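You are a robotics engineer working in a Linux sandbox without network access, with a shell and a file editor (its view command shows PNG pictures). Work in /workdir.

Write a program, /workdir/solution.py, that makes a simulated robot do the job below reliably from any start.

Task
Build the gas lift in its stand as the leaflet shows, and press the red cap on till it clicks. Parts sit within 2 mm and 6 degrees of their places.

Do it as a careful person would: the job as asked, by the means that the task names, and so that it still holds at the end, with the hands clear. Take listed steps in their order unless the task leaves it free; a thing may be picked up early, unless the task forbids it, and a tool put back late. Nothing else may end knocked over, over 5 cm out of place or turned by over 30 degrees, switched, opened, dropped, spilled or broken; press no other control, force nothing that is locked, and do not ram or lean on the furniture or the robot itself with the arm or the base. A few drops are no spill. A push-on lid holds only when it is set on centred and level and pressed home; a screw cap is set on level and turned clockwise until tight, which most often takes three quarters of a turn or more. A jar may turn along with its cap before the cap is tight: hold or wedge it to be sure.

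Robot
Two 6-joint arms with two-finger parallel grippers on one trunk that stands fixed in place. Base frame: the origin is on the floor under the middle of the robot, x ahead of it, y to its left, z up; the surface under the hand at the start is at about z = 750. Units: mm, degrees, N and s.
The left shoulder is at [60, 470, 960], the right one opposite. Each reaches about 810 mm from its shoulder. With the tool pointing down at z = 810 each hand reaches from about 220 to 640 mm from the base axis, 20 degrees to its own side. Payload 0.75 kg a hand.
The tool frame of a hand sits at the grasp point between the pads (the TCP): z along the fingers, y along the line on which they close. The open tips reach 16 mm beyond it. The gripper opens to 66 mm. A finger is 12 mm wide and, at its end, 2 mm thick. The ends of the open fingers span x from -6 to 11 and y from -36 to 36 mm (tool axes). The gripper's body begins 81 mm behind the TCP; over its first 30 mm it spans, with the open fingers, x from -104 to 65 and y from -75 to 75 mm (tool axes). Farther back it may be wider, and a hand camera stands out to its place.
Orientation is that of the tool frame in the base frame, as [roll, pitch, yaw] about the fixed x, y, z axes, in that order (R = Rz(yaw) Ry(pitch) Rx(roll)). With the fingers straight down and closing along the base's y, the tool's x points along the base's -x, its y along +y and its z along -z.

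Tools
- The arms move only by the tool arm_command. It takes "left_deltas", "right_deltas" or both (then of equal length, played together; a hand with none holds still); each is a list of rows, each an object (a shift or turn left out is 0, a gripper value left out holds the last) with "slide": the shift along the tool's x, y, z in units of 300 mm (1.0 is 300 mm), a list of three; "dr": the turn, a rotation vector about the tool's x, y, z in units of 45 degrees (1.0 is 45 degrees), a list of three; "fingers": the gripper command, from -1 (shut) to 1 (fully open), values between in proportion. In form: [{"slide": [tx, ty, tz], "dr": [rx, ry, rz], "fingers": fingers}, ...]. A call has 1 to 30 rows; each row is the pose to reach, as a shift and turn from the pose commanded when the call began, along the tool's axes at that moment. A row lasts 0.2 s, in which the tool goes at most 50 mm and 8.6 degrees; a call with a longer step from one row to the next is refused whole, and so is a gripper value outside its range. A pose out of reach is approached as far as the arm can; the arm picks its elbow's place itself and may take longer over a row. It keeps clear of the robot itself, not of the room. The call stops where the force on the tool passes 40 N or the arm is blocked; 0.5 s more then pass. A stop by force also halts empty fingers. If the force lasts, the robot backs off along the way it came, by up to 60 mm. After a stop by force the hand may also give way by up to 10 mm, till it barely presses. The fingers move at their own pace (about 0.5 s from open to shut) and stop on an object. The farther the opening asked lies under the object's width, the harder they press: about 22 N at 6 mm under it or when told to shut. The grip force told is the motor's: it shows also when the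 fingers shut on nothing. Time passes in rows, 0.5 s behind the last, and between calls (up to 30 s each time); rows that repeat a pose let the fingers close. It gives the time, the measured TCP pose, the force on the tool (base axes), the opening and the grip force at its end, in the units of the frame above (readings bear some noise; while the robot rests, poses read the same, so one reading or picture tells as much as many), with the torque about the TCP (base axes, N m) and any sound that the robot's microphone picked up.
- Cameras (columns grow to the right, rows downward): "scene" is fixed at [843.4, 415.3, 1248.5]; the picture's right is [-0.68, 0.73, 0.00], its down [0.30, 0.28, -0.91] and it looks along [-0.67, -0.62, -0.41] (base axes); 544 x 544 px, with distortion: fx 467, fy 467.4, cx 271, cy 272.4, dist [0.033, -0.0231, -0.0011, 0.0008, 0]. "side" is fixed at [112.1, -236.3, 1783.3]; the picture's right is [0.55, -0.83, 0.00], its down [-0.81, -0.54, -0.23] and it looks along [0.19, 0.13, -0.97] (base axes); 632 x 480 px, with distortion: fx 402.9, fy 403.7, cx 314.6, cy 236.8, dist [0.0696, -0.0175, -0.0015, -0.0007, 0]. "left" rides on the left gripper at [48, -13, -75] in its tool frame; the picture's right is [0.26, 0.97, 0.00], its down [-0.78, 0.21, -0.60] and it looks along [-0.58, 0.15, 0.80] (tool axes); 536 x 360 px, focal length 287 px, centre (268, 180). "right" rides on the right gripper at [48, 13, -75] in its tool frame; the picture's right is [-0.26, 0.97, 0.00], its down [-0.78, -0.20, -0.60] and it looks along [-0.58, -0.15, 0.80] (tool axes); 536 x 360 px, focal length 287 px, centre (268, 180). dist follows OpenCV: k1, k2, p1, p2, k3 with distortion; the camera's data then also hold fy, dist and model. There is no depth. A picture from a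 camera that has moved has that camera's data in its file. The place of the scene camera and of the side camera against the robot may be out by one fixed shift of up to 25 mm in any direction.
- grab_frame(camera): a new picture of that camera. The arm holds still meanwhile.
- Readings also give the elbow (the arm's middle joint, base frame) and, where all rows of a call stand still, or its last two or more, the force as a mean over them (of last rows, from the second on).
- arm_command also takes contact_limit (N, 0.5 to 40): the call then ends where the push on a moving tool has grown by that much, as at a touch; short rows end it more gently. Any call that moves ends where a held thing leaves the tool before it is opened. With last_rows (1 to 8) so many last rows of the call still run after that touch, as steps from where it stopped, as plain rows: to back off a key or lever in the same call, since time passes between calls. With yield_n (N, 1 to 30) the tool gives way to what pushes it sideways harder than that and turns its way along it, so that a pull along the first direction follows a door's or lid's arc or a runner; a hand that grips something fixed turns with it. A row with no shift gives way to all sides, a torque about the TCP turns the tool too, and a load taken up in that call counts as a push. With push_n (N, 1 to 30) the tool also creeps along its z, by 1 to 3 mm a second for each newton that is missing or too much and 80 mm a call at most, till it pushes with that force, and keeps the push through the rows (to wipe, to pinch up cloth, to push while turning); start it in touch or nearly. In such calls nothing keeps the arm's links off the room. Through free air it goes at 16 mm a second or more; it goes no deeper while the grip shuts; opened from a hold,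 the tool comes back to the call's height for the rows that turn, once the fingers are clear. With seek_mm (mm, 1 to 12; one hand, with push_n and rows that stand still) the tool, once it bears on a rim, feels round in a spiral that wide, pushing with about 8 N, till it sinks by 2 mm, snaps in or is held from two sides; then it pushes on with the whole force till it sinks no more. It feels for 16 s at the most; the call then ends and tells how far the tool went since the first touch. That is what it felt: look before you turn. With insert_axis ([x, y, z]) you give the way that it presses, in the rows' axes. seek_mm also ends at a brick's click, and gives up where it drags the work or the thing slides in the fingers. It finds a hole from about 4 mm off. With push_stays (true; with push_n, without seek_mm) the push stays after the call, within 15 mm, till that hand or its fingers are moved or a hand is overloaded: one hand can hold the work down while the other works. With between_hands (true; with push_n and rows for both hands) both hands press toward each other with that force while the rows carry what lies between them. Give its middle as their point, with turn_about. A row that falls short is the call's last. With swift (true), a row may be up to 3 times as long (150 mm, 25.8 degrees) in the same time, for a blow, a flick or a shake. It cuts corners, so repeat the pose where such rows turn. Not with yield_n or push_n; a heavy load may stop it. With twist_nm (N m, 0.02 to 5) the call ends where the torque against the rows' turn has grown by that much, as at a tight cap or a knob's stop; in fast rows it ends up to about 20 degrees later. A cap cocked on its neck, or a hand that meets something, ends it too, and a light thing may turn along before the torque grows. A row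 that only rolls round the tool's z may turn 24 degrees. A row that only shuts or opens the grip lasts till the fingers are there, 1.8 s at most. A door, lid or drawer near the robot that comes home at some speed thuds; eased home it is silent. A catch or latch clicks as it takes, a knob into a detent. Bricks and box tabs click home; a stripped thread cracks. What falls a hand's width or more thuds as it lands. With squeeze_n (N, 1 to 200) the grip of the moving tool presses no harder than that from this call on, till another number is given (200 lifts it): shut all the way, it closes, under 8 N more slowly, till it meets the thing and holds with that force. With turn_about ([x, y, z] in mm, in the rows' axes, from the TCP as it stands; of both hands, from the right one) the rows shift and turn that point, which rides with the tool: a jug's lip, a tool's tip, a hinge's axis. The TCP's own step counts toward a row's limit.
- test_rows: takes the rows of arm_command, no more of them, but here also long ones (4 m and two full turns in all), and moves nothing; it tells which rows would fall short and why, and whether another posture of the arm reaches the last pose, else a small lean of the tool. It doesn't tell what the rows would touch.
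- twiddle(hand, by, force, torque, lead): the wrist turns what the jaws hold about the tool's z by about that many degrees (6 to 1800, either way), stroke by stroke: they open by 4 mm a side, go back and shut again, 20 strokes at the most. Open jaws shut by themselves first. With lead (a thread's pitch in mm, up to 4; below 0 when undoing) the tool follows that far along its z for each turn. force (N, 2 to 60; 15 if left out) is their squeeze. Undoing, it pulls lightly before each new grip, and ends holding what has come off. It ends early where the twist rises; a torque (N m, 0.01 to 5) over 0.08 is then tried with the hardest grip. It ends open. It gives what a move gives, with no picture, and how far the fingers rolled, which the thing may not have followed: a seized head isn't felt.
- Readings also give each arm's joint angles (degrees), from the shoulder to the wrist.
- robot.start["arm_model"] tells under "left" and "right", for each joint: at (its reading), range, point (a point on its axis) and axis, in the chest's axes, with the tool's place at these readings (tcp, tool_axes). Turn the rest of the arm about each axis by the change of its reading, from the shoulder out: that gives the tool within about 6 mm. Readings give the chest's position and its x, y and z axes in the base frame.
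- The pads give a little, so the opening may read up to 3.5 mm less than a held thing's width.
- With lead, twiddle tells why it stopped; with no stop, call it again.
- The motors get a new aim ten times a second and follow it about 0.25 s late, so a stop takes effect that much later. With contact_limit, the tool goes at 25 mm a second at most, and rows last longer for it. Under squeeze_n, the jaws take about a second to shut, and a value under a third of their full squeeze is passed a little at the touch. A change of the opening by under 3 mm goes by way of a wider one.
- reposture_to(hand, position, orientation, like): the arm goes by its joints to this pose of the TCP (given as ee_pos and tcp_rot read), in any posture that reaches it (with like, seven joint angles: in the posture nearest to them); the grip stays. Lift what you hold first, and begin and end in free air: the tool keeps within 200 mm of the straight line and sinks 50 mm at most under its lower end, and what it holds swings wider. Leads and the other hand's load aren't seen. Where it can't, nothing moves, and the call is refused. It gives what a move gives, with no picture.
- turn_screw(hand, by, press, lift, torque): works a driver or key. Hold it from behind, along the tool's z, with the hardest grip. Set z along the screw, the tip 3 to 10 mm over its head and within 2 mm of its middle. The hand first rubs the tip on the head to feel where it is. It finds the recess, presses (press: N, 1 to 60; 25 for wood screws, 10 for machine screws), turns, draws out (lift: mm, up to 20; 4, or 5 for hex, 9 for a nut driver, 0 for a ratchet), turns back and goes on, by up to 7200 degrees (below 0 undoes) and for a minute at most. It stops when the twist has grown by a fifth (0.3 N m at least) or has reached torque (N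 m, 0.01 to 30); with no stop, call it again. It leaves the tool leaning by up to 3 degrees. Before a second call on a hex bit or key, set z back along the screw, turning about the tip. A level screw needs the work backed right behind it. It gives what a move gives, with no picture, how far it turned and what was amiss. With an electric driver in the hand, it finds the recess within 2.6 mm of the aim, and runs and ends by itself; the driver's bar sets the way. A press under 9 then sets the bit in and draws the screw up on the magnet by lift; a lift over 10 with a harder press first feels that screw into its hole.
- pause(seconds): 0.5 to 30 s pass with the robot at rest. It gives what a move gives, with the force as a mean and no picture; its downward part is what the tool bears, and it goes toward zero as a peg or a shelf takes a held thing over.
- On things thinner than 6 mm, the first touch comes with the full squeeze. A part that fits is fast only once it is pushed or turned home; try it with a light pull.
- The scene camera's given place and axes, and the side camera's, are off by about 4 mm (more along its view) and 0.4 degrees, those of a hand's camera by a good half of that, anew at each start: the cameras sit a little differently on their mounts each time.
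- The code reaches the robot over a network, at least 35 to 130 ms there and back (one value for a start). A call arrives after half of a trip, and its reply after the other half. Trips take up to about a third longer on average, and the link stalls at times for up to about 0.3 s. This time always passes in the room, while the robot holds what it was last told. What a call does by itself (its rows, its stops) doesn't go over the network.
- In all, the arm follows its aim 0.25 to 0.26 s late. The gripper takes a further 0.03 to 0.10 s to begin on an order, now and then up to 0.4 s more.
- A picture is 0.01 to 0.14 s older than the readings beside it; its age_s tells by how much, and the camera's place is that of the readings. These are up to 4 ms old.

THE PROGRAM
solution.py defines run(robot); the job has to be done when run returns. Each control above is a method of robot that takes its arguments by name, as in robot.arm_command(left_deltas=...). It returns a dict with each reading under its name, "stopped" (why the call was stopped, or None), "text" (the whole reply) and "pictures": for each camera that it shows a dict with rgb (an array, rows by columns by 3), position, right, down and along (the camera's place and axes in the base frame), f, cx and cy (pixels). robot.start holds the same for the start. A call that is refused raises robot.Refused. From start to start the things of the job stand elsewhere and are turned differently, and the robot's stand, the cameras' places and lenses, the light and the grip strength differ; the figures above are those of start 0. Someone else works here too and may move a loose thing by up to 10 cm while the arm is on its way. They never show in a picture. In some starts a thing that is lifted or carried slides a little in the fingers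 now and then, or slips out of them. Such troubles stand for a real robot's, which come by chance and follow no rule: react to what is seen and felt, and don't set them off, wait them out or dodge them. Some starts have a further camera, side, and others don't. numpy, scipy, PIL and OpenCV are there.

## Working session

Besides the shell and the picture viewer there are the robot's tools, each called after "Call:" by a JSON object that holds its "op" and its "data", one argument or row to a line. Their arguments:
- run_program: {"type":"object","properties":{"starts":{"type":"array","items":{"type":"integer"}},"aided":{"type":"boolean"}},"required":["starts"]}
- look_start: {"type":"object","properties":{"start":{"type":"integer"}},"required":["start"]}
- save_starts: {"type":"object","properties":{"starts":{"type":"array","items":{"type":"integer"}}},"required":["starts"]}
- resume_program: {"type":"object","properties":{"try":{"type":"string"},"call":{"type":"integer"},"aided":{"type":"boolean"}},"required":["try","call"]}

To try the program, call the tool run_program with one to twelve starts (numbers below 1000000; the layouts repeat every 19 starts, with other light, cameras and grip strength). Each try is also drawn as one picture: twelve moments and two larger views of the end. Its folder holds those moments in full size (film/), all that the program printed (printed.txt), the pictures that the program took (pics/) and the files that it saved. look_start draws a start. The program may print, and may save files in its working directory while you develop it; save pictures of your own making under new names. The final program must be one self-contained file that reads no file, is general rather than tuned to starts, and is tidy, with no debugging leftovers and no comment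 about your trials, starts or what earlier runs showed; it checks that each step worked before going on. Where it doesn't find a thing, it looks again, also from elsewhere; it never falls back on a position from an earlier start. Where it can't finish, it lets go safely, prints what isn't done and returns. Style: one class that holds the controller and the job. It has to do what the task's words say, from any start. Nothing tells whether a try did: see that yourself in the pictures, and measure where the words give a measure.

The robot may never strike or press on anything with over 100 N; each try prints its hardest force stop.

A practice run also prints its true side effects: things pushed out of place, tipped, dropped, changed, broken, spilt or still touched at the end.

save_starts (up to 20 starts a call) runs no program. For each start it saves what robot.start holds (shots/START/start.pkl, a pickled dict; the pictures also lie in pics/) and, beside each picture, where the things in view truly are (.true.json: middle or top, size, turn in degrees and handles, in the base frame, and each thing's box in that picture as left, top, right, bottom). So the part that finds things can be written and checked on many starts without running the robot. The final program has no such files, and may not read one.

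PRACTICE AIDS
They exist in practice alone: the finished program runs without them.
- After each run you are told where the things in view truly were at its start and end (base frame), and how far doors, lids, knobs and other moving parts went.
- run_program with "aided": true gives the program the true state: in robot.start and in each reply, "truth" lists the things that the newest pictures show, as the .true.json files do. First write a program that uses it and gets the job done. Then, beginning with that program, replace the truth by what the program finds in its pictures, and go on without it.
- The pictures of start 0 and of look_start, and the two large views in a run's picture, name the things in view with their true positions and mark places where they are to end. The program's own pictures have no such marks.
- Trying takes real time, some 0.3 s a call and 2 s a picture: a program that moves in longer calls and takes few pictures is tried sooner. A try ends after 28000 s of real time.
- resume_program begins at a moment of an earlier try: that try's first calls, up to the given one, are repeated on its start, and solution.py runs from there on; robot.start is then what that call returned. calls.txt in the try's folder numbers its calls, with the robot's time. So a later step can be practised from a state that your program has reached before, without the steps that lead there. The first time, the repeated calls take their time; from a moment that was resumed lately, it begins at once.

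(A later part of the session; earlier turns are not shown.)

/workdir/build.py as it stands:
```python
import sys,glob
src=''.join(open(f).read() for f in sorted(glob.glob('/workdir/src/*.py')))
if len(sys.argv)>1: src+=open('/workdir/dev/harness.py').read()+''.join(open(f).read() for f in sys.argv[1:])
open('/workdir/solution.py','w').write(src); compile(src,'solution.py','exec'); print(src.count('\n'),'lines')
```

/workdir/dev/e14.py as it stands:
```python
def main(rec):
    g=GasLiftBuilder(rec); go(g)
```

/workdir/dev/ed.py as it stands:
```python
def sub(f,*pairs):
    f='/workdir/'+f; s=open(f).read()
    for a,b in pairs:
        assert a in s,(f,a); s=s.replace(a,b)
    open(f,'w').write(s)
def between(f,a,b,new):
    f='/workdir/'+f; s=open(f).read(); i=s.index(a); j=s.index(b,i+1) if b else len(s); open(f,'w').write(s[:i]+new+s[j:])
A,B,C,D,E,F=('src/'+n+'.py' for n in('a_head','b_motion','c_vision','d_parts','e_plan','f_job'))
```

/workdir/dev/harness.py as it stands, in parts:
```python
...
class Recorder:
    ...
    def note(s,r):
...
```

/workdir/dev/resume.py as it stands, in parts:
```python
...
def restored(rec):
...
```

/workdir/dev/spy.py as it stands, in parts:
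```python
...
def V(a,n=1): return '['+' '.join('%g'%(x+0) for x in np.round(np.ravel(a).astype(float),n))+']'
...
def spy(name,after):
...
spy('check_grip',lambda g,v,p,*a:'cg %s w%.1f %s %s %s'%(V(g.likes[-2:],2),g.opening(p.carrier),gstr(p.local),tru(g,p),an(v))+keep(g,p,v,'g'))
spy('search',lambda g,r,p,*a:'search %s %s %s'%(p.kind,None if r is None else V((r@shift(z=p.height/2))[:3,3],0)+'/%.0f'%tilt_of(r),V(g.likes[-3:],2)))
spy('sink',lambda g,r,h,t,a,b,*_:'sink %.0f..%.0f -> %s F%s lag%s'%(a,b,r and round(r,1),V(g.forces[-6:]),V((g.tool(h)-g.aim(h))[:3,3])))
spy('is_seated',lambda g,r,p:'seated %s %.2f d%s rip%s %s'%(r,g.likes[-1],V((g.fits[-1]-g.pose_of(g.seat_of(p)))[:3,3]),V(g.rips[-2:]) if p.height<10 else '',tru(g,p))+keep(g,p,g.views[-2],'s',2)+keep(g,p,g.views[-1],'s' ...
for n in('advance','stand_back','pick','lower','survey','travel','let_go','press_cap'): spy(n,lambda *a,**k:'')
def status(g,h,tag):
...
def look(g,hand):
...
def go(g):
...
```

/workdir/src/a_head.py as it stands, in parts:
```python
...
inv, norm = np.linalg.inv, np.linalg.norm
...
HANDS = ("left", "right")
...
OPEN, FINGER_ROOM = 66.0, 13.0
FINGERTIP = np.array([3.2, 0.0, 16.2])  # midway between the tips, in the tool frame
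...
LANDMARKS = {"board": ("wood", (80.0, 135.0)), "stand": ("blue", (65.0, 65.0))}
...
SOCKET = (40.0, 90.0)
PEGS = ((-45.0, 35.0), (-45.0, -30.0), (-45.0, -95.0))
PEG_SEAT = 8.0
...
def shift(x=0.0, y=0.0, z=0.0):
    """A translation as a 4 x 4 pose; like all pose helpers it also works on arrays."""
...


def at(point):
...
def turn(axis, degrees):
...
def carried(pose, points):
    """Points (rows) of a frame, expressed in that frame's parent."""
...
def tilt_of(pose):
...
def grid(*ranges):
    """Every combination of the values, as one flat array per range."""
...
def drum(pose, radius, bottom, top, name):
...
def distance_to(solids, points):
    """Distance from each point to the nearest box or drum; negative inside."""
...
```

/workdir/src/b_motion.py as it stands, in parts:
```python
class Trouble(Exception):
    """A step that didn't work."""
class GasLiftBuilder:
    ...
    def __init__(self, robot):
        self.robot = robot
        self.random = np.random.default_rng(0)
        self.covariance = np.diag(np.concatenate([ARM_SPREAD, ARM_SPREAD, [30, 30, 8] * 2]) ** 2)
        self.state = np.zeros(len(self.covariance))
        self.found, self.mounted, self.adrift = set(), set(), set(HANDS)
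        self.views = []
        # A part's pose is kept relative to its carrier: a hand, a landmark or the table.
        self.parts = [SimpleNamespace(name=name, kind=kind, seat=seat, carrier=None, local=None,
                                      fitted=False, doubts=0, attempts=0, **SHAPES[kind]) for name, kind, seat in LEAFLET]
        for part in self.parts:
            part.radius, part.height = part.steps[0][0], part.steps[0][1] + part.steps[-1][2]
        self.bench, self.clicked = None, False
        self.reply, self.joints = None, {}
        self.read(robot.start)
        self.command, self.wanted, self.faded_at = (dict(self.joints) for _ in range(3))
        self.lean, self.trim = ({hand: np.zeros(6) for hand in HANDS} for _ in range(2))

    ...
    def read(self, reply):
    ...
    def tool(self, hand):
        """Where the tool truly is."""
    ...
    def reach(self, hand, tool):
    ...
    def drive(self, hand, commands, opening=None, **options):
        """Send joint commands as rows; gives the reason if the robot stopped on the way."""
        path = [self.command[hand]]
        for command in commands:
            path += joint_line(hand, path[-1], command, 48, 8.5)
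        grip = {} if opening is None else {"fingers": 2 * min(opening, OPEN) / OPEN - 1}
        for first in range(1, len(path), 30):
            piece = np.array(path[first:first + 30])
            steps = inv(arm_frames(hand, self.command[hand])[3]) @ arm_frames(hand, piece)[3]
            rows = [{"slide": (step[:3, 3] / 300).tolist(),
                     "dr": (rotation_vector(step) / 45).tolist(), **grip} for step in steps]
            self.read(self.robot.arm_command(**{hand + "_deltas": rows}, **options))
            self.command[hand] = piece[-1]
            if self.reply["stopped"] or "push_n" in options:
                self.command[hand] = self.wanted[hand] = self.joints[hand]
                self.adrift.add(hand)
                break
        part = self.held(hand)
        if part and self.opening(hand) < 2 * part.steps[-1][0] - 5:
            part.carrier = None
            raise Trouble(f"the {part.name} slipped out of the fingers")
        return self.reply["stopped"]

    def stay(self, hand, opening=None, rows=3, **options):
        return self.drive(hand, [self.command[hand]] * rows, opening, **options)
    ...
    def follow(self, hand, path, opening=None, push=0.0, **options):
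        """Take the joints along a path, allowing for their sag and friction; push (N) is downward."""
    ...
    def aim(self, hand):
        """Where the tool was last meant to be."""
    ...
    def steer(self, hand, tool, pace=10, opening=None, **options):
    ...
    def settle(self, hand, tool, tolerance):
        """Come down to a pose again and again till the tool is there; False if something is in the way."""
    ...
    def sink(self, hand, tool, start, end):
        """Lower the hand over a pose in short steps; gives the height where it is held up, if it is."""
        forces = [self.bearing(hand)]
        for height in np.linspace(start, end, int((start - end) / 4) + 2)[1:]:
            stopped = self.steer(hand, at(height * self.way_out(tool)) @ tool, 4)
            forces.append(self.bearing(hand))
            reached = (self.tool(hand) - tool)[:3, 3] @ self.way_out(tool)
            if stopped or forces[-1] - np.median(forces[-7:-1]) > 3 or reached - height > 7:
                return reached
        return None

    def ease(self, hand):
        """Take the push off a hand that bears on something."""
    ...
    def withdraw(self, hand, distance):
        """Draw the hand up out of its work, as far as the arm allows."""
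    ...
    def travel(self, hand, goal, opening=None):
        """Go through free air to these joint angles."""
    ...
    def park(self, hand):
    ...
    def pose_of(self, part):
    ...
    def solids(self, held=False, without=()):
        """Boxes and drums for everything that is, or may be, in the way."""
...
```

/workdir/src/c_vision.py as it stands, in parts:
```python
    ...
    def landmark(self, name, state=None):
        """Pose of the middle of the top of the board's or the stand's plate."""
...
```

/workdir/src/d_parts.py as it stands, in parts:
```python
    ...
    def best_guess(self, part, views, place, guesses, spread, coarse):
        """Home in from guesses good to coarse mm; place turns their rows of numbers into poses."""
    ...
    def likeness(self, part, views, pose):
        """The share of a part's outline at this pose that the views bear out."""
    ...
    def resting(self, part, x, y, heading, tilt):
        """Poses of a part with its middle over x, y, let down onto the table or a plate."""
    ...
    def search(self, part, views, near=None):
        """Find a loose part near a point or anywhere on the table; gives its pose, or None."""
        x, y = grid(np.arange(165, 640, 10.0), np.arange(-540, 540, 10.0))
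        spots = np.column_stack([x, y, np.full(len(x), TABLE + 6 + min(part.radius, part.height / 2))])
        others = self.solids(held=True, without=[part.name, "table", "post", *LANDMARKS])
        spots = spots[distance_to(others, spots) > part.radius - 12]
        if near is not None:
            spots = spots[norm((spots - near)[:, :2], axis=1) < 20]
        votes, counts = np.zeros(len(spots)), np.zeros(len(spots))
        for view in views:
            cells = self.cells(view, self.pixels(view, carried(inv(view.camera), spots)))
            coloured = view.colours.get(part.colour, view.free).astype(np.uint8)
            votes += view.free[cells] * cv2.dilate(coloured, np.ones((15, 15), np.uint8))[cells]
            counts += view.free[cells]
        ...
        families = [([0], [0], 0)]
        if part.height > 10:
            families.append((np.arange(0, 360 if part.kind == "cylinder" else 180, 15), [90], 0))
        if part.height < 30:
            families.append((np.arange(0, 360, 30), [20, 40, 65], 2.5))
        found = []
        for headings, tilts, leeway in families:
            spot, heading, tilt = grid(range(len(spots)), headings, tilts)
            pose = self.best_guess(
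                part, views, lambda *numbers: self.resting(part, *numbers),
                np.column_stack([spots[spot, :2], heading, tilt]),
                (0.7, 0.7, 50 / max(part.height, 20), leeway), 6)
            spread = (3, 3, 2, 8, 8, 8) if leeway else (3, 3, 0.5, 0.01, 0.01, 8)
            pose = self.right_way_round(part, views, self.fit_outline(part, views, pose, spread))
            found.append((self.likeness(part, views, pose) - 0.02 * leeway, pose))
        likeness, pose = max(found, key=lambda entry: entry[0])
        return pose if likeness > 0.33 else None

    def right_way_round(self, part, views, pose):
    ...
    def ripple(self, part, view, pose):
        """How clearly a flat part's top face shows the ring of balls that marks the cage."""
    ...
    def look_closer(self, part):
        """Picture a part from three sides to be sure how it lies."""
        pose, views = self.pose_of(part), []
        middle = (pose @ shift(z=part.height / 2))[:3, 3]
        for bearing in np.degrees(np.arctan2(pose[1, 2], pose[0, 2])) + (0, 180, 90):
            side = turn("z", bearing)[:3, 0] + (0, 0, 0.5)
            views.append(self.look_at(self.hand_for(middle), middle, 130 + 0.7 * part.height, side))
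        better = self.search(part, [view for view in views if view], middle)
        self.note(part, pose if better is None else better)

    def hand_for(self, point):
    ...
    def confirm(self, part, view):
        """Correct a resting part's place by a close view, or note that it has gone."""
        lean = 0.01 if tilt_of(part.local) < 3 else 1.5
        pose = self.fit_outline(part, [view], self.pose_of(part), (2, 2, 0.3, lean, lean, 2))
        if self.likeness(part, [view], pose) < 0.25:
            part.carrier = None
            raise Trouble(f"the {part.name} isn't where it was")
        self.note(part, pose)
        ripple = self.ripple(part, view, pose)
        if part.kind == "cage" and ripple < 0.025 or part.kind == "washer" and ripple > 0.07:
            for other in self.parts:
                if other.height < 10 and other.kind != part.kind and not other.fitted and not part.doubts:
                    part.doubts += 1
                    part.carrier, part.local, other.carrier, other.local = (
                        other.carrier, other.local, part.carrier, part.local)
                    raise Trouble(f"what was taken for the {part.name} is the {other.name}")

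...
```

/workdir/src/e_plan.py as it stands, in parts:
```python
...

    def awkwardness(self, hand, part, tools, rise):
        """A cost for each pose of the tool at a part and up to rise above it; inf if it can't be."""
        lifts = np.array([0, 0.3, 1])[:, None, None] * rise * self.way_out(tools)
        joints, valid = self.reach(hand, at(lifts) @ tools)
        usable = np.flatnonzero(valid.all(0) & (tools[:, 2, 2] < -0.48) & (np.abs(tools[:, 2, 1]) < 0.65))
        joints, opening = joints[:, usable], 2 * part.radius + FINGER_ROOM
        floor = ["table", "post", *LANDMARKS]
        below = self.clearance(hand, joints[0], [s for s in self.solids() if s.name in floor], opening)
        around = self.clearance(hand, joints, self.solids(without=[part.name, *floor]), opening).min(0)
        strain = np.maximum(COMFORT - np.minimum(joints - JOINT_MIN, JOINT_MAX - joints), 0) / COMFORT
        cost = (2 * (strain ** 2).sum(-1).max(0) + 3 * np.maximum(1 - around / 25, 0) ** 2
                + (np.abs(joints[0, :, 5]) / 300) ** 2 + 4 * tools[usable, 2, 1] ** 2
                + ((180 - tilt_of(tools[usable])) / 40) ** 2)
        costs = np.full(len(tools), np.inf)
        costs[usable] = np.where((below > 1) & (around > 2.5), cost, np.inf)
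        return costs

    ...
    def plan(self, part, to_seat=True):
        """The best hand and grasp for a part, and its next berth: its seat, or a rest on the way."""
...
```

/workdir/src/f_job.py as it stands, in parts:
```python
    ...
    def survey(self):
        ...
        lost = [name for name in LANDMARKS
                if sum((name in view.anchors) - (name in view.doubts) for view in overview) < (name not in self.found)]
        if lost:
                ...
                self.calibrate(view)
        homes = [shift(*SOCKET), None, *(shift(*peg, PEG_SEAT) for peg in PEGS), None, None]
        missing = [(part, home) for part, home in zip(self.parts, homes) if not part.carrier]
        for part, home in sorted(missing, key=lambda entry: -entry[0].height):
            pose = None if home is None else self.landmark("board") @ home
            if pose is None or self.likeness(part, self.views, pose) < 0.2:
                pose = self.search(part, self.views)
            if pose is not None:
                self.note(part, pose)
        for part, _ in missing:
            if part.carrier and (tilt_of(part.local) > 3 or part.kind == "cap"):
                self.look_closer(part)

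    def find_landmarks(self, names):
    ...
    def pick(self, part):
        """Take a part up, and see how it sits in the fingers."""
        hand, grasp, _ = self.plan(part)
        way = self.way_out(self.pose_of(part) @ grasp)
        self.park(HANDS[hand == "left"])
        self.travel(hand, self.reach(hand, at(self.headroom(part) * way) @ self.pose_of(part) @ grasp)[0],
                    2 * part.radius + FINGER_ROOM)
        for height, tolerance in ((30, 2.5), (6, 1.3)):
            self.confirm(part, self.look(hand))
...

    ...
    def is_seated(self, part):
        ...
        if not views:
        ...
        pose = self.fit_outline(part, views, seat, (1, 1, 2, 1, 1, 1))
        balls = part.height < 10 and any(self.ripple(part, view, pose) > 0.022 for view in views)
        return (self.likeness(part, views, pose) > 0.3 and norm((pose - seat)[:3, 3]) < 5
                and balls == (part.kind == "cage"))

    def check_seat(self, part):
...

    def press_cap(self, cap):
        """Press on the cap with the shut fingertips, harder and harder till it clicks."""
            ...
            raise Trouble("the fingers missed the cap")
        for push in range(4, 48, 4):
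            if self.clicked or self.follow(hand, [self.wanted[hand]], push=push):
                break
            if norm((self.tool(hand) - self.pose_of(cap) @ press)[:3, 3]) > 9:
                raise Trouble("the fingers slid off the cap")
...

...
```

View /workdir/my/a.png

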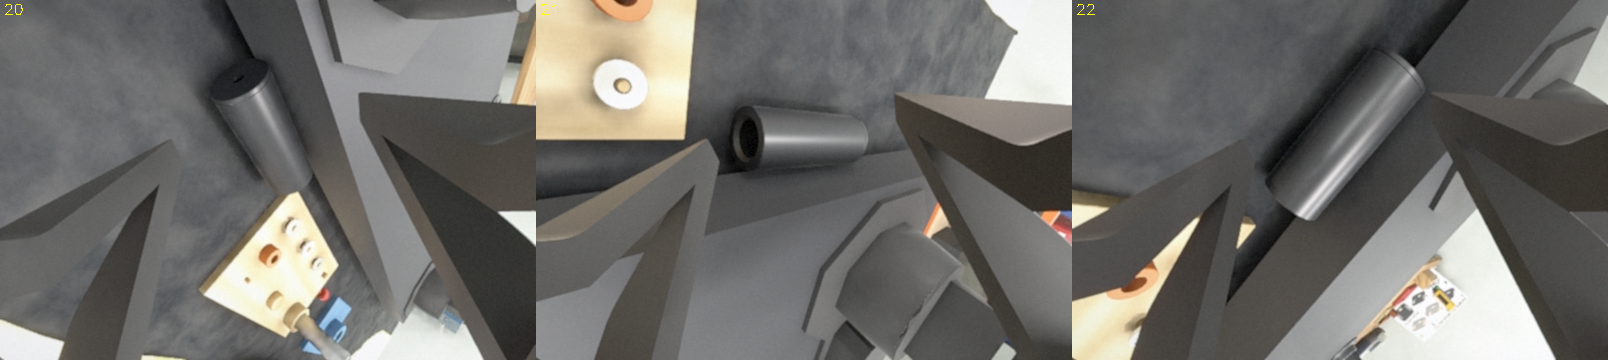

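```bash
cd /workdir && python - <<'EOF'
exec(open('dev/ed.py').read())
between(F,'    def press_cap','        for push in range','''    def touch(self, part, point):
        """Set shut fingertips down on a point of a part (in its frame); gives the hand."""
        def spot(height):
            return shift(z=height) @ at((self.pose_of(part) @ at(point))[:3, 3])

        pitch, spin = grid(np.arange(-40, 41, 10), np.arange(0, 360, 10))
        holds = turn("z", spin) @ turn("y", 180 + pitch) @ shift(np.clip(0.3 * pitch, -4, 4)) @ at(-FINGERTIP)
        costs = np.array([self.awkwardness(hand, part, spot(0) @ holds, 45, 24) for hand in HANDS])
        if np.isinf(costs.min()):
            raise Trouble(f"neither hand gets at the {part.name}")
        hand, hold = HANDS[costs.min(1).argmin()], holds[costs.min(0).argmin()]
        self.park(HANDS[hand == "left"])
        self.travel(hand, self.reach(hand, spot(40) @ hold)[0], 24)
        for height, opening, tolerance in ((12, 24, 3), (8, 0, 1.1)):
            self.confirm(part, self.look(hand))
            self.stay(hand, opening)
            self.settle(hand, spot(height) @ hold, tolerance)
        if self.sink(hand, spot(0) @ hold, 8, -12) is None:
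            raise Trouble(f"the fingers missed the {part.name}")
        return hand

    def roll_clear(self, part):
        """Roll a lying part under the fingertips, toward the side that has more room."""
        pose, angle = self.pose_of(part), np.radians(np.arange(-35, 36, 10))[:, None]
        middle, ways = (pose @ shift(z=part.height / 2))[:3, 3], np.cross(pose[:3, 2], [(0, 0, 1), (0, 0, -1)])
        way = ways[distance_to(self.solids(without=[part.name, "table"]), middle + 30 * ways).argmax()]
        tips = middle + part.radius * ((angle - angle[0] + np.sin(angle)) * way + np.cos(angle) * (0, 0, 1))
        hand = self.touch(part, carried(inv(pose), tips)[0])
        self.ease(hand)
        self.follow(hand, self.reach(hand, at(tips - tips[0]) @ self.aim(hand))[0].repeat(2, 0), push=5)
        self.note(part, at(part.radius * np.ptp(angle) * way) @ pose)
        self.withdraw(hand, 70)
        self.look_closer(part)

    def press_cap(self, cap):
        """Press on the cap, harder and harder till it clicks."""
        hand = self.touch(cap, (0, 0, cap.height + 4))
        start = self.tool(hand)
''')
sub(F,('norm((self.tool(hand) - self.pose_of(cap) @ press)[:3, 3]) > 9','norm((self.tool(hand) - start)[:3, 3]) > 9'),
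 ('''        hand, grasp, _ = self.plan(part)
''','''        try:
            hand, grasp, _ = self.plan(part)
        except Trouble:
            (self.roll_clear if abs(tilt_of(part.local) - 90) < 20 else self.look_closer)(part)
            raise
'''),
 ('''        balls = part.height < 10 and any(self.ripple(part, view, pose) > 0.022 for view in views)
        return (self.likeness(part, views, pose) > 0.3 and norm((pose - seat)[:3, 3]) < 5
                and balls == (part.kind == "cage"))
''','''        if self.likeness(part, views, pose) < 0.3 or norm((pose - seat)[:3, 3]) > 5:
            return False
        # The discs of the bearing have one outline: the stack's height and the balls tell them apart.
        high = pose[2, 3] > seat[2, 3] - 1.4
        balls = any(self.ripple(part, view, pose) > 0.022 for view in views)
        return {"cage": high or balls, "washer": high and not balls}.get(part.kind, True)
'''),
 ('''        for part, home in sorted(missing, key=lambda entry: -entry[0].height):
            pose = None if home is None else self.landmark("board") @ home
            if pose is None or self.likeness(part, self.views, pose) < 0.2:
                pose = self.search(part, self.views)
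            if pose is not None:
                self.note(part, pose)
        for part, _ in missing:
            if part.carrier and (tilt_of(part.local) > 3 or part.kind == "cap"):
                self.look_closer(part)
''','''        for part, home in zip(self.parts, homes):
            if home and not part.carrier and self.likeness(part, self.views, board @ at(home)) > 0.2:
                self.note(part, board @ at(home))
        missing = sorted((part for part in self.parts if not part.carrier), key=lambda part: -part.height)
        for part in missing:
            self.search(part, self.views)
        for part in missing:
            if part.carrier and (tilt_of(part.local) > 3 or part.kind not in ("tube", "buffer")):
                self.look_closer(part)
'''),
 ('''        homes = [shift(*SOCKET), None, *(shift(*peg, PEG_SEAT) for peg in PEGS), None, None]
        missing = [(part, home) for part, home in zip(self.parts, homes) if not part.carrier]
''','''        board, homes = self.landmark("board"), [(*SOCKET, 0), None, *((*peg, PEG_SEAT) for peg in PEGS)]
'''))
sub(E,('tools, rise):\n        """A cost','tools, rise, opening=None):\n        """A cost'),('joints[:, usable], 2 * part.radius + FINGER_ROOM','joints[:, usable], opening or 2 * part.radius + FINGER_ROOM'))
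sub(B,('doubts=0, attempts=0,','doubts=0, swaps=0, attempts=0, decoys=[],'))
sub(D,('"""Find a loose part near a point or anywhere on the table; gives its pose, or None."""','"""Look for a loose part near a point or anywhere on the table, and note it if it is there."""'),
 ('''        others = self.solids(held=True, without=[part.name, "table", "post", *LANDMARKS])
''','''        others = self.solids(held=True, without=["table", "post", *LANDMARKS]) + part.decoys
'''),
 ('''            return None
        families''','''            return

        def place(*numbers):
            poses = self.resting(part, *numbers)
            taken = distance_to(others, (poses @ shift(z=part.height / 2 + 5))[..., :3, 3]) < 4
            return shift(z=1e4 * taken) @ poses

        families'''),
 ('''            pose = self.best_guess(
                part, views, lambda *numbers: self.resting(part, *numbers),
                np.column_stack([spots[spot, :2], heading, tilt]),
                (0.7''','''            pose = self.best_guess(part, views, place, np.column_stack([spots[spot, :2], heading, tilt]),
                                   (0.7'''),
 ('''        return pose if likeness > 0.33 else None
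''','''        if likeness > 0.33:
            self.note(part, pose)
'''),
 ('''        better = self.search(part, [view for view in views if view], middle)
        self.note(part, pose if better is None else better)
''','''        part.carrier = None
        self.search(part, [view for view in views if view], middle)
        if not part.carrier:
            part.decoys = [*part.decoys[-1:], drum(at(middle), 12, -20, 30, "decoy")]
'''),
 ('"""Picture a part from three sides to be sure how it lies."""','"""Picture a part from three sides to be sure that it is there, and how it lies."""'),
 ('and not part.doubts:\n                    part.doubts += 1','and part.swaps < 2:\n                    part.swaps += 1'))
sub('dev/spy.py',("None if r is None else V((r@shift(z=p.height/2))[:3,3],0)+'/%.0f'%tilt_of(r)","p.carrier and V((g.pose_of(p)@shift(z=p.height/2))[:3,3],0)+'/%.0f'%tilt_of(p.local)"),("'press_cap')","'press_cap','roll_clear')"))
open('dev/e16.py','w').write('''def main(rec):
    g=restored(rec); g.look(next(iter(rec.robot.start['pictures'])))
    for p in g.parts: p.fitted=p.carrier=='stand' and abs(p.local[2,3]-p.seat)<3
    go(g)
''')
EOF
python dev/resume.py runs/017_start0 73; python build.py dev/spy.py dev/_snap.py dev/e16.py
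```

```text
call 310
1582 lines
```

Call:
{"op": "resume_program", "data": {
  "try": "017_start0",
  "call": 310,
  "aided": true
}}

```text
start 0: the program ran to its end; ended at 1035 s after 225 calls; force stops 0; side effects: none; picture: runs/018_start0/film.png
truly, at the start (base frame, mm): gas lift stand middle [323.0, 171.0, 771.0], turned -89.0 degrees; gas cylinder middle [335.0, -50.0, 851.0], turned -93.0 degrees; rubber buffer middle [286.0, -232.0, 770.0], turned -16.0 degrees; bearing washer middle [248.0, -101.0, 771.0], turned -93.0 degrees; ball cage middle [244.0, -165.0, 772.0], turned -93.0 degrees; bearing washer middle [241.0, -230.0, 771.0], turned -93.0 degrees; outer tube middle [205.0, -372.0, 775.0], turned -3.0 degrees; retaining cap middle [277.0, 21.0, 761.0], turned 5.0 degrees; tension knob middle [614.0, -389.0, 846.0], turned to 720.0 degrees (shut 0.0, open 2160.0); rocking housing middle [669.0, -385.0, 809.0], turned to -0.0 degrees (shut 0.0, open 12.0); gas lift column middle [696.0, -384.0, 1078.0], slid to 100.0 (shut 0.0, open 100.0); gas lift leaflet middle [620.0, 40.0, 963.0], turned -90.0 degrees; height lever middle [689.0, -592.0, 800.0], turned to -0.0 degrees (shut 0.0, open 10.0); tilt mechanism middle [680.0, -385.0, 773.0], turned -86.0 degrees; screw middle [486.0, 274.0, 821.0], turned -90.0 degrees; gas lift parts board middle [291.0, -138.0, 766.0], turned -93.0 degrees
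truly, at the end (base frame, mm): gas lift stand middle [323.0, 171.0, 771.0], turned -89.0 degrees; gas cylinder middle [323.0, 172.0, 855.0], turned -59.0 degrees; rubber buffer middle [322.0, 172.0, 884.0], turned 68.0 degrees; bearing washer middle [323.0, 172.0, 917.0], turned -151.0 degrees; ball cage middle [323.0, 172.0, 921.0], turned -151.0 degrees; bearing washer middle [323.0, 172.0, 924.0], turned -147.0 degrees; outer tube middle [322.0, 172.0, 867.0], turned 89.0 degrees; retaining cap middle [323.0, 172.0, 940.0], turned 22.0 degrees; gas lift column middle [696.0, -384.0, 1078.0], slid to 100.0 (shut 0.0, open 100.0); screw middle [486.0, 274.0, 821.0], turned -90.0 degrees; tension knob middle [614.0, -389.0, 846.0], turned to 720.0 degrees (shut 0.0, open 2160.0); cross-head screwdriver middle [516.0, 450.0, 764.0], turned -95.0 degrees; screw middle [590.0, 419.0, 769.0], turned -159.0 degrees; screw middle [592.0, 425.0, 766.0], turned -45.0 degrees
truly, parts that move: tension knob turns from 0 (shut) to 2160 (open) degrees: 720 at the start, 720 to 720 on the way, 720 at the end; rocking housing turns from 0 (shut) to 12 (open) degrees: -0 at the start, -0 to -0 on the way, -0 at the end; gas lift column slides from 0 (shut) to 100 (open) mm: 100 at the start, 100 to 100 on the way, 100 at the end; height lever turns from 0 (shut) to 10 (open) degrees: -0 at the start, -0 to -0 on the way, -0 at the end
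Trouble: neither hand can deal with the outer tube.
The gas lift is built and its cap has clicked.
```

```bash
cd /workdir && cut -c1-140 runs/018_start0/out.txt | head -60
```

```text
#3 p0 plan TROUBLE neither hand can deal with the outer tube []
#6 p1 confirm 0.56 m[-121.2 -541.8 14.1]/90 t[-118 -543 13]/90  
#9 p2 confirm 0.57 m[-121.2 -541.4 13.9]/91 t[-118 -543 13]/90  
#17 p2 sink 8..-12 -> -7.2 F[3.6 2.6 3.1 3 4.9 13.8] lag[-3.7 0.4 1.5]
  #22 MOVED outer tube [205.0, -372.0, 775.0] [275.0, -376.0, 775.0] 90
#26 p5 search tube None [0.57 0.1 0.13]
#48 p14 search tube [272 -378 775]/90 [0.13 0.16 0.47]
#54 p17 search tube [272 -380 776]/90 [0.47 0.04 0.59]
#54 p17 === outer tube right pitch -40 relay q[-27 27 143 53 55 21]
#57 p18 confirm 0.54 m[-51.6 -545.7 13.7]/90 t[-48 -547 13]/90  
#59 p19 confirm 0.50 m[-52.1 -545.9 13.5]/90 t[-48 -547 13]/90  
#62 p19 sink 6..0 -> None F[13.8 4.8 4.7 4.7 4.4 4.3] lag[0.5 0.5 -0.8]
#65 p20 cg [0.66 0.64] w48.2 [61.3 0.2 95.1][-32.8 -0.1] m[-30.3 -548.3 181.6]/82 t[-26 -551 181]/82 b
#65 p20 rest [223 154 750]/0
#68 p21 cg [0.63 0.63] w48.2 [60.1 0.1 96.3][-32.5 -0.1] m[-100.1 -13.2 73.9]/0 t[-101 -16 74]/1 ?s
#70 p22 cg [0.68 0.68] w48.2 [60 -0.1 96.3][-32.4 0] m[-103.4 -13.9 57.1]/0 t[-104 -17 57]/0 ?s
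#74 p22 sink 8..-12 -> 0.1 F[0.5 -0.2 -0.2 0.3 2.2 4.2] lag[-0.3 0 2.1]
#77 p22 === outer tube left pitch -0  q[-63 11 116 2 53 -26]
#81 p23 confirm 0.63 m[-103.1 -16.7 51]/0 t[-103 -17 51]/0 sb 
#83 p24 confirm 0.66 m[-103.4 -16.6 51.1]/0 t[-103 -17 51]/0 sb 
#87 p24 sink 6..0 -> None F[3.6 3.5 3.4 3.4 3.4 3.2] lag[-0.5 -0.1 0.8]
#90 p25 cg [0.6 0.6] w49.8 [1.6 0.3 112.4][0.6 -0.2] m[-105.3 -16.5 99.9]/0 t[-105 -16 100]/0 sb
#92 p26 cg [0.65 0.65] w49.8 [1.6 0.1 112.7][0.5 -0.1] m[0 0.4 268.6]/0 t[-1 1 269]/1 sb
#94 p27 cg [0.66 0.66] w49.8 [1.6 0.1 112.7][0.5 -0.1] m[1 0.2 251.4]/0 t[0 0 252]/1 sb
#135 p27 sink 149..-12 -> -1.0 F[1.1 -1.3 0.4 0 0.4 4.9] lag[-0.5 0.9 3.1]
#142 p29 seated True 0.54 d[-0.5 1.8 -0.6] rip m[0 0 105]/0 t[-1 1 105]/0
#142 p29 === red cap left pitch 70 relay q[-58 37 96 -25 35 45]
#144 p30 confirm 0.72 m[-47.3 -148.3 -1.1]/90 t[-46 -150 -1]/90 b 
#147 p31 confirm 0.73 m[-47.4 -148.4 -1.1]/91 t[-46 -150 -1]/90 b 
#150 p31 sink 6..0 -> None F[3.1 3.9 3.6 3.6 3.1 2.6] lag[-0.6 0.3 1.1]
#153 p32 cg [0.69 0.69] w20.5 [-8.1 0.5 14.9][68.7 -0.8] m[-39.3 -149.9 62.4]/89 t[-38 -149 64]/89 b
#153 p32 rest [359 62 761]/90
#156 p33 cg [0.66 0.66] w20.5 [-7.4 0.4 13.6][69.1 -1.3] m[27.1 -111.7 25.7]/91 t[27 -114 26]/90 
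#159 p34 cg [0.63 0.63] w20.5 [-7 0.4 13.1][68.8 -1.5] m[25.4 -111.5 7]/90 t[26 -114 7]/89 
#164 p34 sink 8..-12 -> -0.8 F[2 2 2.1 2 3 5.7] lag[0.3 -2.6 4.6]
#167 p34 === red cap left pitch -50 relay q[-70 56 66 40 78 55]
#170 p35 confirm 0.62 m[24.7 -112.1 -0.9]/89 t[26 -114 -1]/90 sb 
#173 p36 confirm 0.68 m[24.2 -111.7 -0.7]/88 t[26 -114 -1]/90 sb 
#176 p36 sink 6..0 -> None F[2.4 1.6 3.7 3.7 3.8 4.4] lag[-0.6 0.8 -0.7]
#179 p37 cg [0.67 0.67] w20.3 [13.4 0.1 14][-47.8 -1] m[22.8 -111.4 66.4]/85 t[26 -113 64]/90 sb
#179 p37 rest [308 60 750]/0
#182 p38 cg [0.66 0.66] w20.3 [13 0.3 14.5][-46.5 -1.5] m[-13.2 -106.3 19.1]/1 t[-12 -106 21]/4 s
#184 p39 cg [0.47 0.57] w20.3 [12.8 0 12.8][-42.4 -1.6] m[-15.4 -107.3 7.8]/4 t[-13 -107 8]/5 sb
#189 p39 sink 8..-12 -> 1.3 F[3.5 3.5 3.7 3.7 6.2 10.2] lag[2.2 -0.5 6.7]
#192 p39 === red cap left pitch -0  q[-59 41 85 2 55 3]
#194 p40 confirm 0.72 m[-15.1 -105.9 -2.6]/0 t[-14 -106 -3]/0 sb 
#197 p41 confirm 0.72 m[-15.3 -105.7 -2.7]/0 t[-14 -106 -3]/0 sb 
#200 p41 sink 6..0 -> None F[1.9 3.2 3.3 3.3 2.9 3.1] lag[-0.1 0.7 0.6]
#203 p42 cg [0.7 0.7] w19.8 [2.2 0.1 22][-0.6 -0.1] m[-16 -104.5 43.5]/1 t[-15 -105 45]/1 sb
#206 p43 cg [0.68 0.68] w19.8 [1.9 0.2 22.3][-0.6 -0.5] m[0.7 -0.8 218]/1 t[-1 1 220]/1 sb
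#208 p44 cg [0.7 0.7] w19.8 [2.1 0.2 22.1][-0.8 -0.5] m[1 2.1 201.2]/0 t[0 3 203]/1 sb
  #217 HEARD snap [1.6, -1.2, 9.7] [0.0, 0.9, 0.8]
#217 p44 sink 23..-12 -> -0.8 F[4 3.3 3.7 3.6 4.1 9.7] lag[1.1 -1 3.5]
#224 p46 seated True 0.76 d[0.7 -0.2 1.3] rip m[0 0 177.5]/0 t[0 1 178]/0
END [] cpu 50
```

```bash
cd /workdir && python - <<'EOF'
exec(open('dev/ed.py').read())
sub(F,('''        self.note(part, at(part.radius * np.ptp(angle) * way) @ pose)
        self.withdraw(hand, 70)
        self.look_closer(part)
''','''        part.carrier = None
        self.ease(hand)
        self.steer(hand, shift(z=8) @ self.aim(hand), 1.5)
'''))
open('dev/sum.sh','w').write('''for r in "$@"; do echo "## $r"; grep -hE "${G:-TROUBLE|MOVED|HEARD|STOP|^END|Error|False}" $r/out.txt | cut -c1-${W:-130} | head -${H:-25}; done
''')
EOF
python build.py dev/spy.py dev/e14.py
```

```text
1575 lines
```

Call:
{"op": "run_program", "data": {
  "starts": [96,97,99,102,103,104,105,106,107,109,110,111],
  "aided": true
}}

```text
start 96: the program ran to its end; ended at 914 s after 438 calls; force stops 0; side effects: none; picture: runs/019_start96/film.png
truly, at the start (base frame, mm): gas lift stand middle [431.0, 173.0, 771.0], turned 84.0 degrees; gas cylinder middle [440.0, -50.0, 851.0], turned -90.0 degrees; rubber buffer middle [319.0, 117.0, 758.0], turned -134.0 degrees; bearing washer middle [355.0, -105.0, 771.0], turned -90.0 degrees; ball cage middle [355.0, -170.0, 772.0], turned -90.0 degrees; bearing washer middle [355.0, -235.0, 771.0], turned -90.0 degrees; outer tube middle [356.0, -333.0, 813.0], turned 31.0 degrees; retaining cap middle [303.0, -16.0, 759.0], turned 43.0 degrees; gas lift parts board middle [400.0, -140.0, 766.0], turned -90.0 degrees; screw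 middle [586.0, 274.0, 821.0], turned -90.0 degrees; flat screwdriver middle [768.0, -192.0, 764.0], turned 6.0 degrees; gas lift leaflet middle [720.0, 40.0, 963.0], turned -90.0 degrees; tension knob middle [714.0, -389.0, 846.0], turned to 720.0 degrees (shut 0.0, open 2160.0)
truly, at the end (base frame, mm): gas lift stand middle [431.0, 173.0, 771.0], turned 84.0 degrees; gas cylinder middle [430.0, 173.0, 855.0], turned -45.0 degrees; rubber buffer middle [431.0, 172.0, 884.0], turned -71.0 degrees; bearing washer middle [430.0, 173.0, 917.0], turned -128.0 degrees; ball cage middle [431.0, 173.0, 921.0], turned -140.0 degrees; bearing washer middle [431.0, 173.0, 924.0], turned -121.0 degrees; outer tube middle [431.0, 173.0, 867.0], turned 97.0 degrees; retaining cap middle [430.0, 173.0, 940.0], turned 42.0 degrees; screw middle [586.0, 274.0, 821.0], turned -90.0 degrees; gas lift column middle [796.0, -384.0, 1078.0], slid to 100.0 (shut 0.0, open 100.0)
truly, parts that move: tension knob turns from 0 (shut) to 2160 (open) degrees: 720 at the start, 720 to 720 on the way, 720 at the end; gas lift column slides from 0 (shut) to 100 (open) mm: 100 at the start, 100 to 100 on the way, 100 at the end; rocking housing turns from 0 (shut) to 12 (open) degrees: -0 at the start, -0 to -0 on the way, -0 at the end
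The gas lift is built and its cap has clicked.

start 97: the simulator could not run this start; take another

start 99: the simulator could not run this start; take another

start 102: the program ran to its end; ended at 1042 s after 426 calls; force stops 0; side effects: none; picture: runs/019_start102/film.png
truly, at the start (base frame, mm): gas lift stand middle [361.0, 172.0, 771.0], turned 161.0 degrees; gas cylinder middle [405.0, -64.0, 851.0], turned -95.0 degrees; rubber buffer middle [367.0, 25.0, 758.0], turned 118.0 degrees; bearing washer middle [315.0, -111.0, 771.0], turned -95.0 degrees; ball cage middle [310.0, -176.0, 772.0], turned -95.0 degrees; bearing washer middle [304.0, -240.0, 771.0], turned -95.0 degrees; outer tube middle [397.0, -153.0, 825.0], turned -95.0 degrees; retaining cap middle [348.0, -29.0, 771.0], turned -136.0 degrees; gas lift parts board middle [357.0, -150.0, 766.0], turned -95.0 degrees; gas lift leaflet middle [670.0, 40.0, 963.0], turned -90.0 degrees; flat screwdriver middle [718.0, -192.0, 764.0], turned 6.0 degrees; screw middle [536.0, 274.0, 821.0], turned -90.0 degrees; tension knob middle [664.0, -389.0, 846.0], turned to 720.0 degrees (shut 0.0, open 2160.0); chair seat middle [728.0, 82.0, 790.0], turned -90.0 degrees; rocking housing middle [719.0, -385.0, 809.0], turned to -0.0 degrees (shut 0.0, open 12.0); gas lift column middle [746.0, -384.0, 1078.0], slid to 100.0 (shut 0.0, open 100.0)
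truly, at the end (base frame, mm): gas lift stand middle [361.0, 172.0, 771.0], turned 161.0 degrees; gas cylinder middle [360.0, 172.0, 855.0], turned -122.0 degrees; rubber buffer middle [360.0, 171.0, 884.0], turned 157.0 degrees; bearing washer middle [360.0, 172.0, 917.0], turned 6.0 degrees; ball cage middle [360.0, 172.0, 921.0], turned -9.0 degrees; bearing washer middle [315.0, -117.0, 772.0], turned 5.0 degrees; outer tube middle [396.0, -154.0, 825.0], turned -95.0 degrees; retaining cap middle [347.0, -30.0, 771.0], turned -136.0 degrees; cross-head screwdriver middle [566.0, 450.0, 764.0], turned -95.0 degrees; screw middle [641.0, 464.0, 766.0], turned 93.0 degrees; screw middle [642.0, 425.0, 766.0], turned -45.0 degrees; screw middle [640.0, 419.0, 769.0], turned -159.0 degrees; screw middle [652.0, 459.0, 766.0], turned -59.0 degrees; washer middle [650.0, 445.0, 763.0], turned -30.0 degrees; screw middle [654.0, 448.0, 767.0], turned 120.0 degrees; screw middle [657.0, 428.0, 771.0], turned 26.0 degrees
truly, parts that move: tension knob turns from 0 (shut) to 2160 (open) degrees: 720 at the start, 720 to 720 on the way, 720 at the end; rocking housing turns from 0 (shut) to 12 (open) degrees: -0 at the start, -0 to -0 on the way, -0 at the end; gas lift column slides from 0 (shut) to 100 (open) mm: 100 at the start, 100 to 100 on the way, 100 at the end; height lever turns from 0 (shut) to 10 (open) degrees: -0 at the start, -0 to -0 on the way, -0 at the end
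Trouble: what was taken for the ball cage is the upper washer.
Trouble: what was taken for the ball cage is the upper washer.
Trouble: the upper washer isn't where it was.
Trouble: the upper washer isn't on its seat.
Trouble: the upper washer isn't on its seat.
Trouble: the upper washer isn't on its seat.
Trouble: the upper washer isn't where it was.
  try: main(rec)
         ~~~~^^^^^
  File "solution.py", line 1575, in main
    g=GasLiftBuilder(rec); go(g)
                           ~~^^^
  File "solution.py", line 1573, in go
    g.stand_back=sb; g.pick=pk; g.build(); P('END',[p.name for p in g.undone()],'cpu %.0f'%time.process_time())
                                ~~~~~~~^^
  File "solution.py", line 1471, in build
    self.stand_back()
    ~~~~~~~~~~~~~~~^^
  File "solution.py", line 1570, in sb
    if n[0]>7: raise SystemError('too many troubles')
               ^^^^^^^^^^^^^^^^^^^^^^^^^^^^^^^^^^^^^^
SystemError: too many troubles

start 103: the simulator could not run this start; take another

start 104: the program ran to its end; ended at 828 s after 392 calls; force stops 0; side effects: none; picture: runs/019_start104/film.png
truly, at the start (base frame, mm): gas lift stand middle [425.0, 71.0, 771.0], turned -137.0 degrees; gas cylinder middle [502.0, -143.0, 851.0], turned -89.0 degrees; rubber buffer middle [463.0, -87.0, 764.0], turned -83.0 degrees; bearing washer middle [418.0, -199.0, 771.0], turned -89.0 degrees; ball cage middle [419.0, -264.0, 772.0], turned -89.0 degrees; bearing washer middle [420.0, -329.0, 771.0], turned -89.0 degrees; outer tube middle [465.0, -410.0, 813.0], turned -96.0 degrees; retaining cap middle [340.0, -142.0, 759.0], turned 17.0 degrees; gas lift parts board middle [464.0, -234.0, 766.0], turned -89.0 degrees;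 screw middle [636.0, 174.0, 821.0], turned -90.0 degrees
truly, at the end (base frame, mm): gas lift stand middle [425.0, 71.0, 771.0], turned -137.0 degrees; gas cylinder middle [425.0, 70.0, 855.0], turned -50.0 degrees; rubber buffer middle [425.0, 70.0, 884.0], turned -94.0 degrees; bearing washer middle [425.0, 71.0, 917.0], turned 51.0 degrees; ball cage middle [426.0, 71.0, 921.0], turned 123.0 degrees; bearing washer middle [426.0, 71.0, 924.0], turned 122.0 degrees; outer tube middle [425.0, 70.0, 867.0], turned -29.0 degrees; retaining cap middle [425.0, 70.0, 940.0], turned 34.0 degrees
truly, parts that move: tension knob turns from 0 (shut) to 2160 (open) degrees: 720 at the start, 720 to 720 on the way, 720 at the end; gas lift column slides from 0 (shut) to 100 (open) mm: 100 at the start, 100 to 100 on the way, 100 at the end; rocking housing turns from 0 (shut) to 12 (open) degrees: -0 at the start, -0 to -0 on the way, -0 at the end
The gas lift is built and its cap has clicked.

start 105: the simulator could not run this start; take another

start 106: the simulator could not run this start; take another

start 107: the simulator could not run this start; take another

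start 109: the simulator could not run this start; take another

start 110: the program ran to its end; ended at 1322 s after 601 calls; force stops 0; side effects: gl cap is still touched; picture: runs/019_start110/film.png
truly, at the start (base frame, mm): gas lift stand middle [369.0, 228.0, 771.0], turned 3.0 degrees; gas cylinder middle [365.0, 12.0, 851.0], turned -85.0 degrees; rubber buffer middle [332.0, 112.0, 758.0], turned 141.0 degrees; bearing washer middle [286.0, -51.0, 771.0], turned -85.0 degrees; ball cage middle [292.0, -116.0, 772.0], turned -85.0 degrees; bearing washer middle [298.0, -180.0, 771.0], turned -85.0 degrees; outer tube middle [356.0, -112.0, 825.0], turned -107.0 degrees; retaining cap middle [365.0, -277.0, 759.0], turned -110.0 degrees; gas lift parts board middle [334.0, -82.0, 766.0], turned -85.0 degrees; screw middle [536.0, 324.0, 821.0], turned -90.0 degrees; gas lift leaflet middle [670.0, 90.0, 963.0], turned -90.0 degrees; screw middle [663.0, 317.0, 821.0], turned -90.0 degrees; flat screwdriver middle [718.0, -142.0, 764.0], turned 6.0 degrees; chair seat middle [728.0, 132.0, 790.0], turned -90.0 degrees; tension knob middle [664.0, -339.0, 846.0], turned to 720.0 degrees (shut 0.0, open 2160.0); cross-head screwdriver middle [566.0, 500.0, 764.0], turned -95.0 degrees
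truly, at the end (base frame, mm): gas lift stand middle [369.0, 228.0, 771.0], turned 3.0 degrees; gas cylinder middle [260.0, 192.0, 810.0], turned -68.0 degrees; rubber buffer middle [234.0, 184.0, 819.0], turned 136.0 degrees; bearing washer middle [205.0, 174.0, 831.0], turned -33.0 degrees; ball cage middle [201.0, 173.0, 833.0], turned 35.0 degrees; bearing washer middle [198.0, 172.0, 834.0], turned -68.0 degrees; outer tube middle [249.0, 189.0, 813.0], turned -87.0 degrees; retaining cap middle [184.0, 168.0, 840.0], turned -58.0 degrees; gas lift leaflet middle [670.0, 90.0, 963.0], turned -90.0 degrees; cross-head screwdriver middle [566.0, 500.0, 764.0], turned -95.0 degrees; chair seat middle [728.0, 132.0, 790.0], turned -90.0 degrees; gas lift column middle [746.0, -334.0, 1078.0], slid to 100.0 (shut 0.0, open 100.0); screw tray middle [692.0, 499.0, 770.0], turned -90.0 degrees; gas lift parts board middle [333.0, -82.0, 766.0], turned -84.0 degrees; tension knob middle [664.0, -339.0, 846.0], turned to 720.0 degrees (shut 0.0, open 2160.0)
truly, parts that move: tension knob turns from 0 (shut) to 2160 (open) degrees: 720 at the start, 720 to 720 on the way, 720 at the end; gas lift column slides from 0 (shut) to 100 (open) mm: 100 at the start, 100 to 100 on the way, 100 at the end; rocking housing turns from 0 (shut) to 12 (open) degrees: -0 at the start, -0 to -0 on the way, -0 at the end; height lever turns from 0 (shut) to 10 (open) degrees: -0 at the start, -0 to -0 on the way, -0 at the end
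Trouble: the red cap isn't on its seat.
Trouble: the red cap isn't on its seat.
Trouble: the red cap isn't on its seat.
Trouble: the red cap isn't on its seat.
Trouble: the red cap isn't on its seat.
Trouble: the red cap isn't on its seat.
Trouble: the red cap isn't on its seat.
  try: main(rec)
         ~~~~^^^^^
  File "solution.py", line 1575, in main
    g=GasLiftBuilder(rec); go(g)
                           ~~^^^
  File "solution.py", line 1573, in go
    g.stand_back=sb; g.pick=pk; g.build(); P('END',[p.name for p in g.undone()],'cpu %.0f'%time.process_time())
                                ~~~~~~~^^
  File "solution.py", line 1471, in build
    self.stand_back()
    ~~~~~~~~~~~~~~~^^
  File "solution.py", line 1570, in sb
    if n[0]>7: raise SystemError('too many troubles')
               ^^^^^^^^^^^^^^^^^^^^^^^^^^^^^^^^^^^^^^
SystemError: too many troubles

start 111: the simulator could not run this start; take another
```

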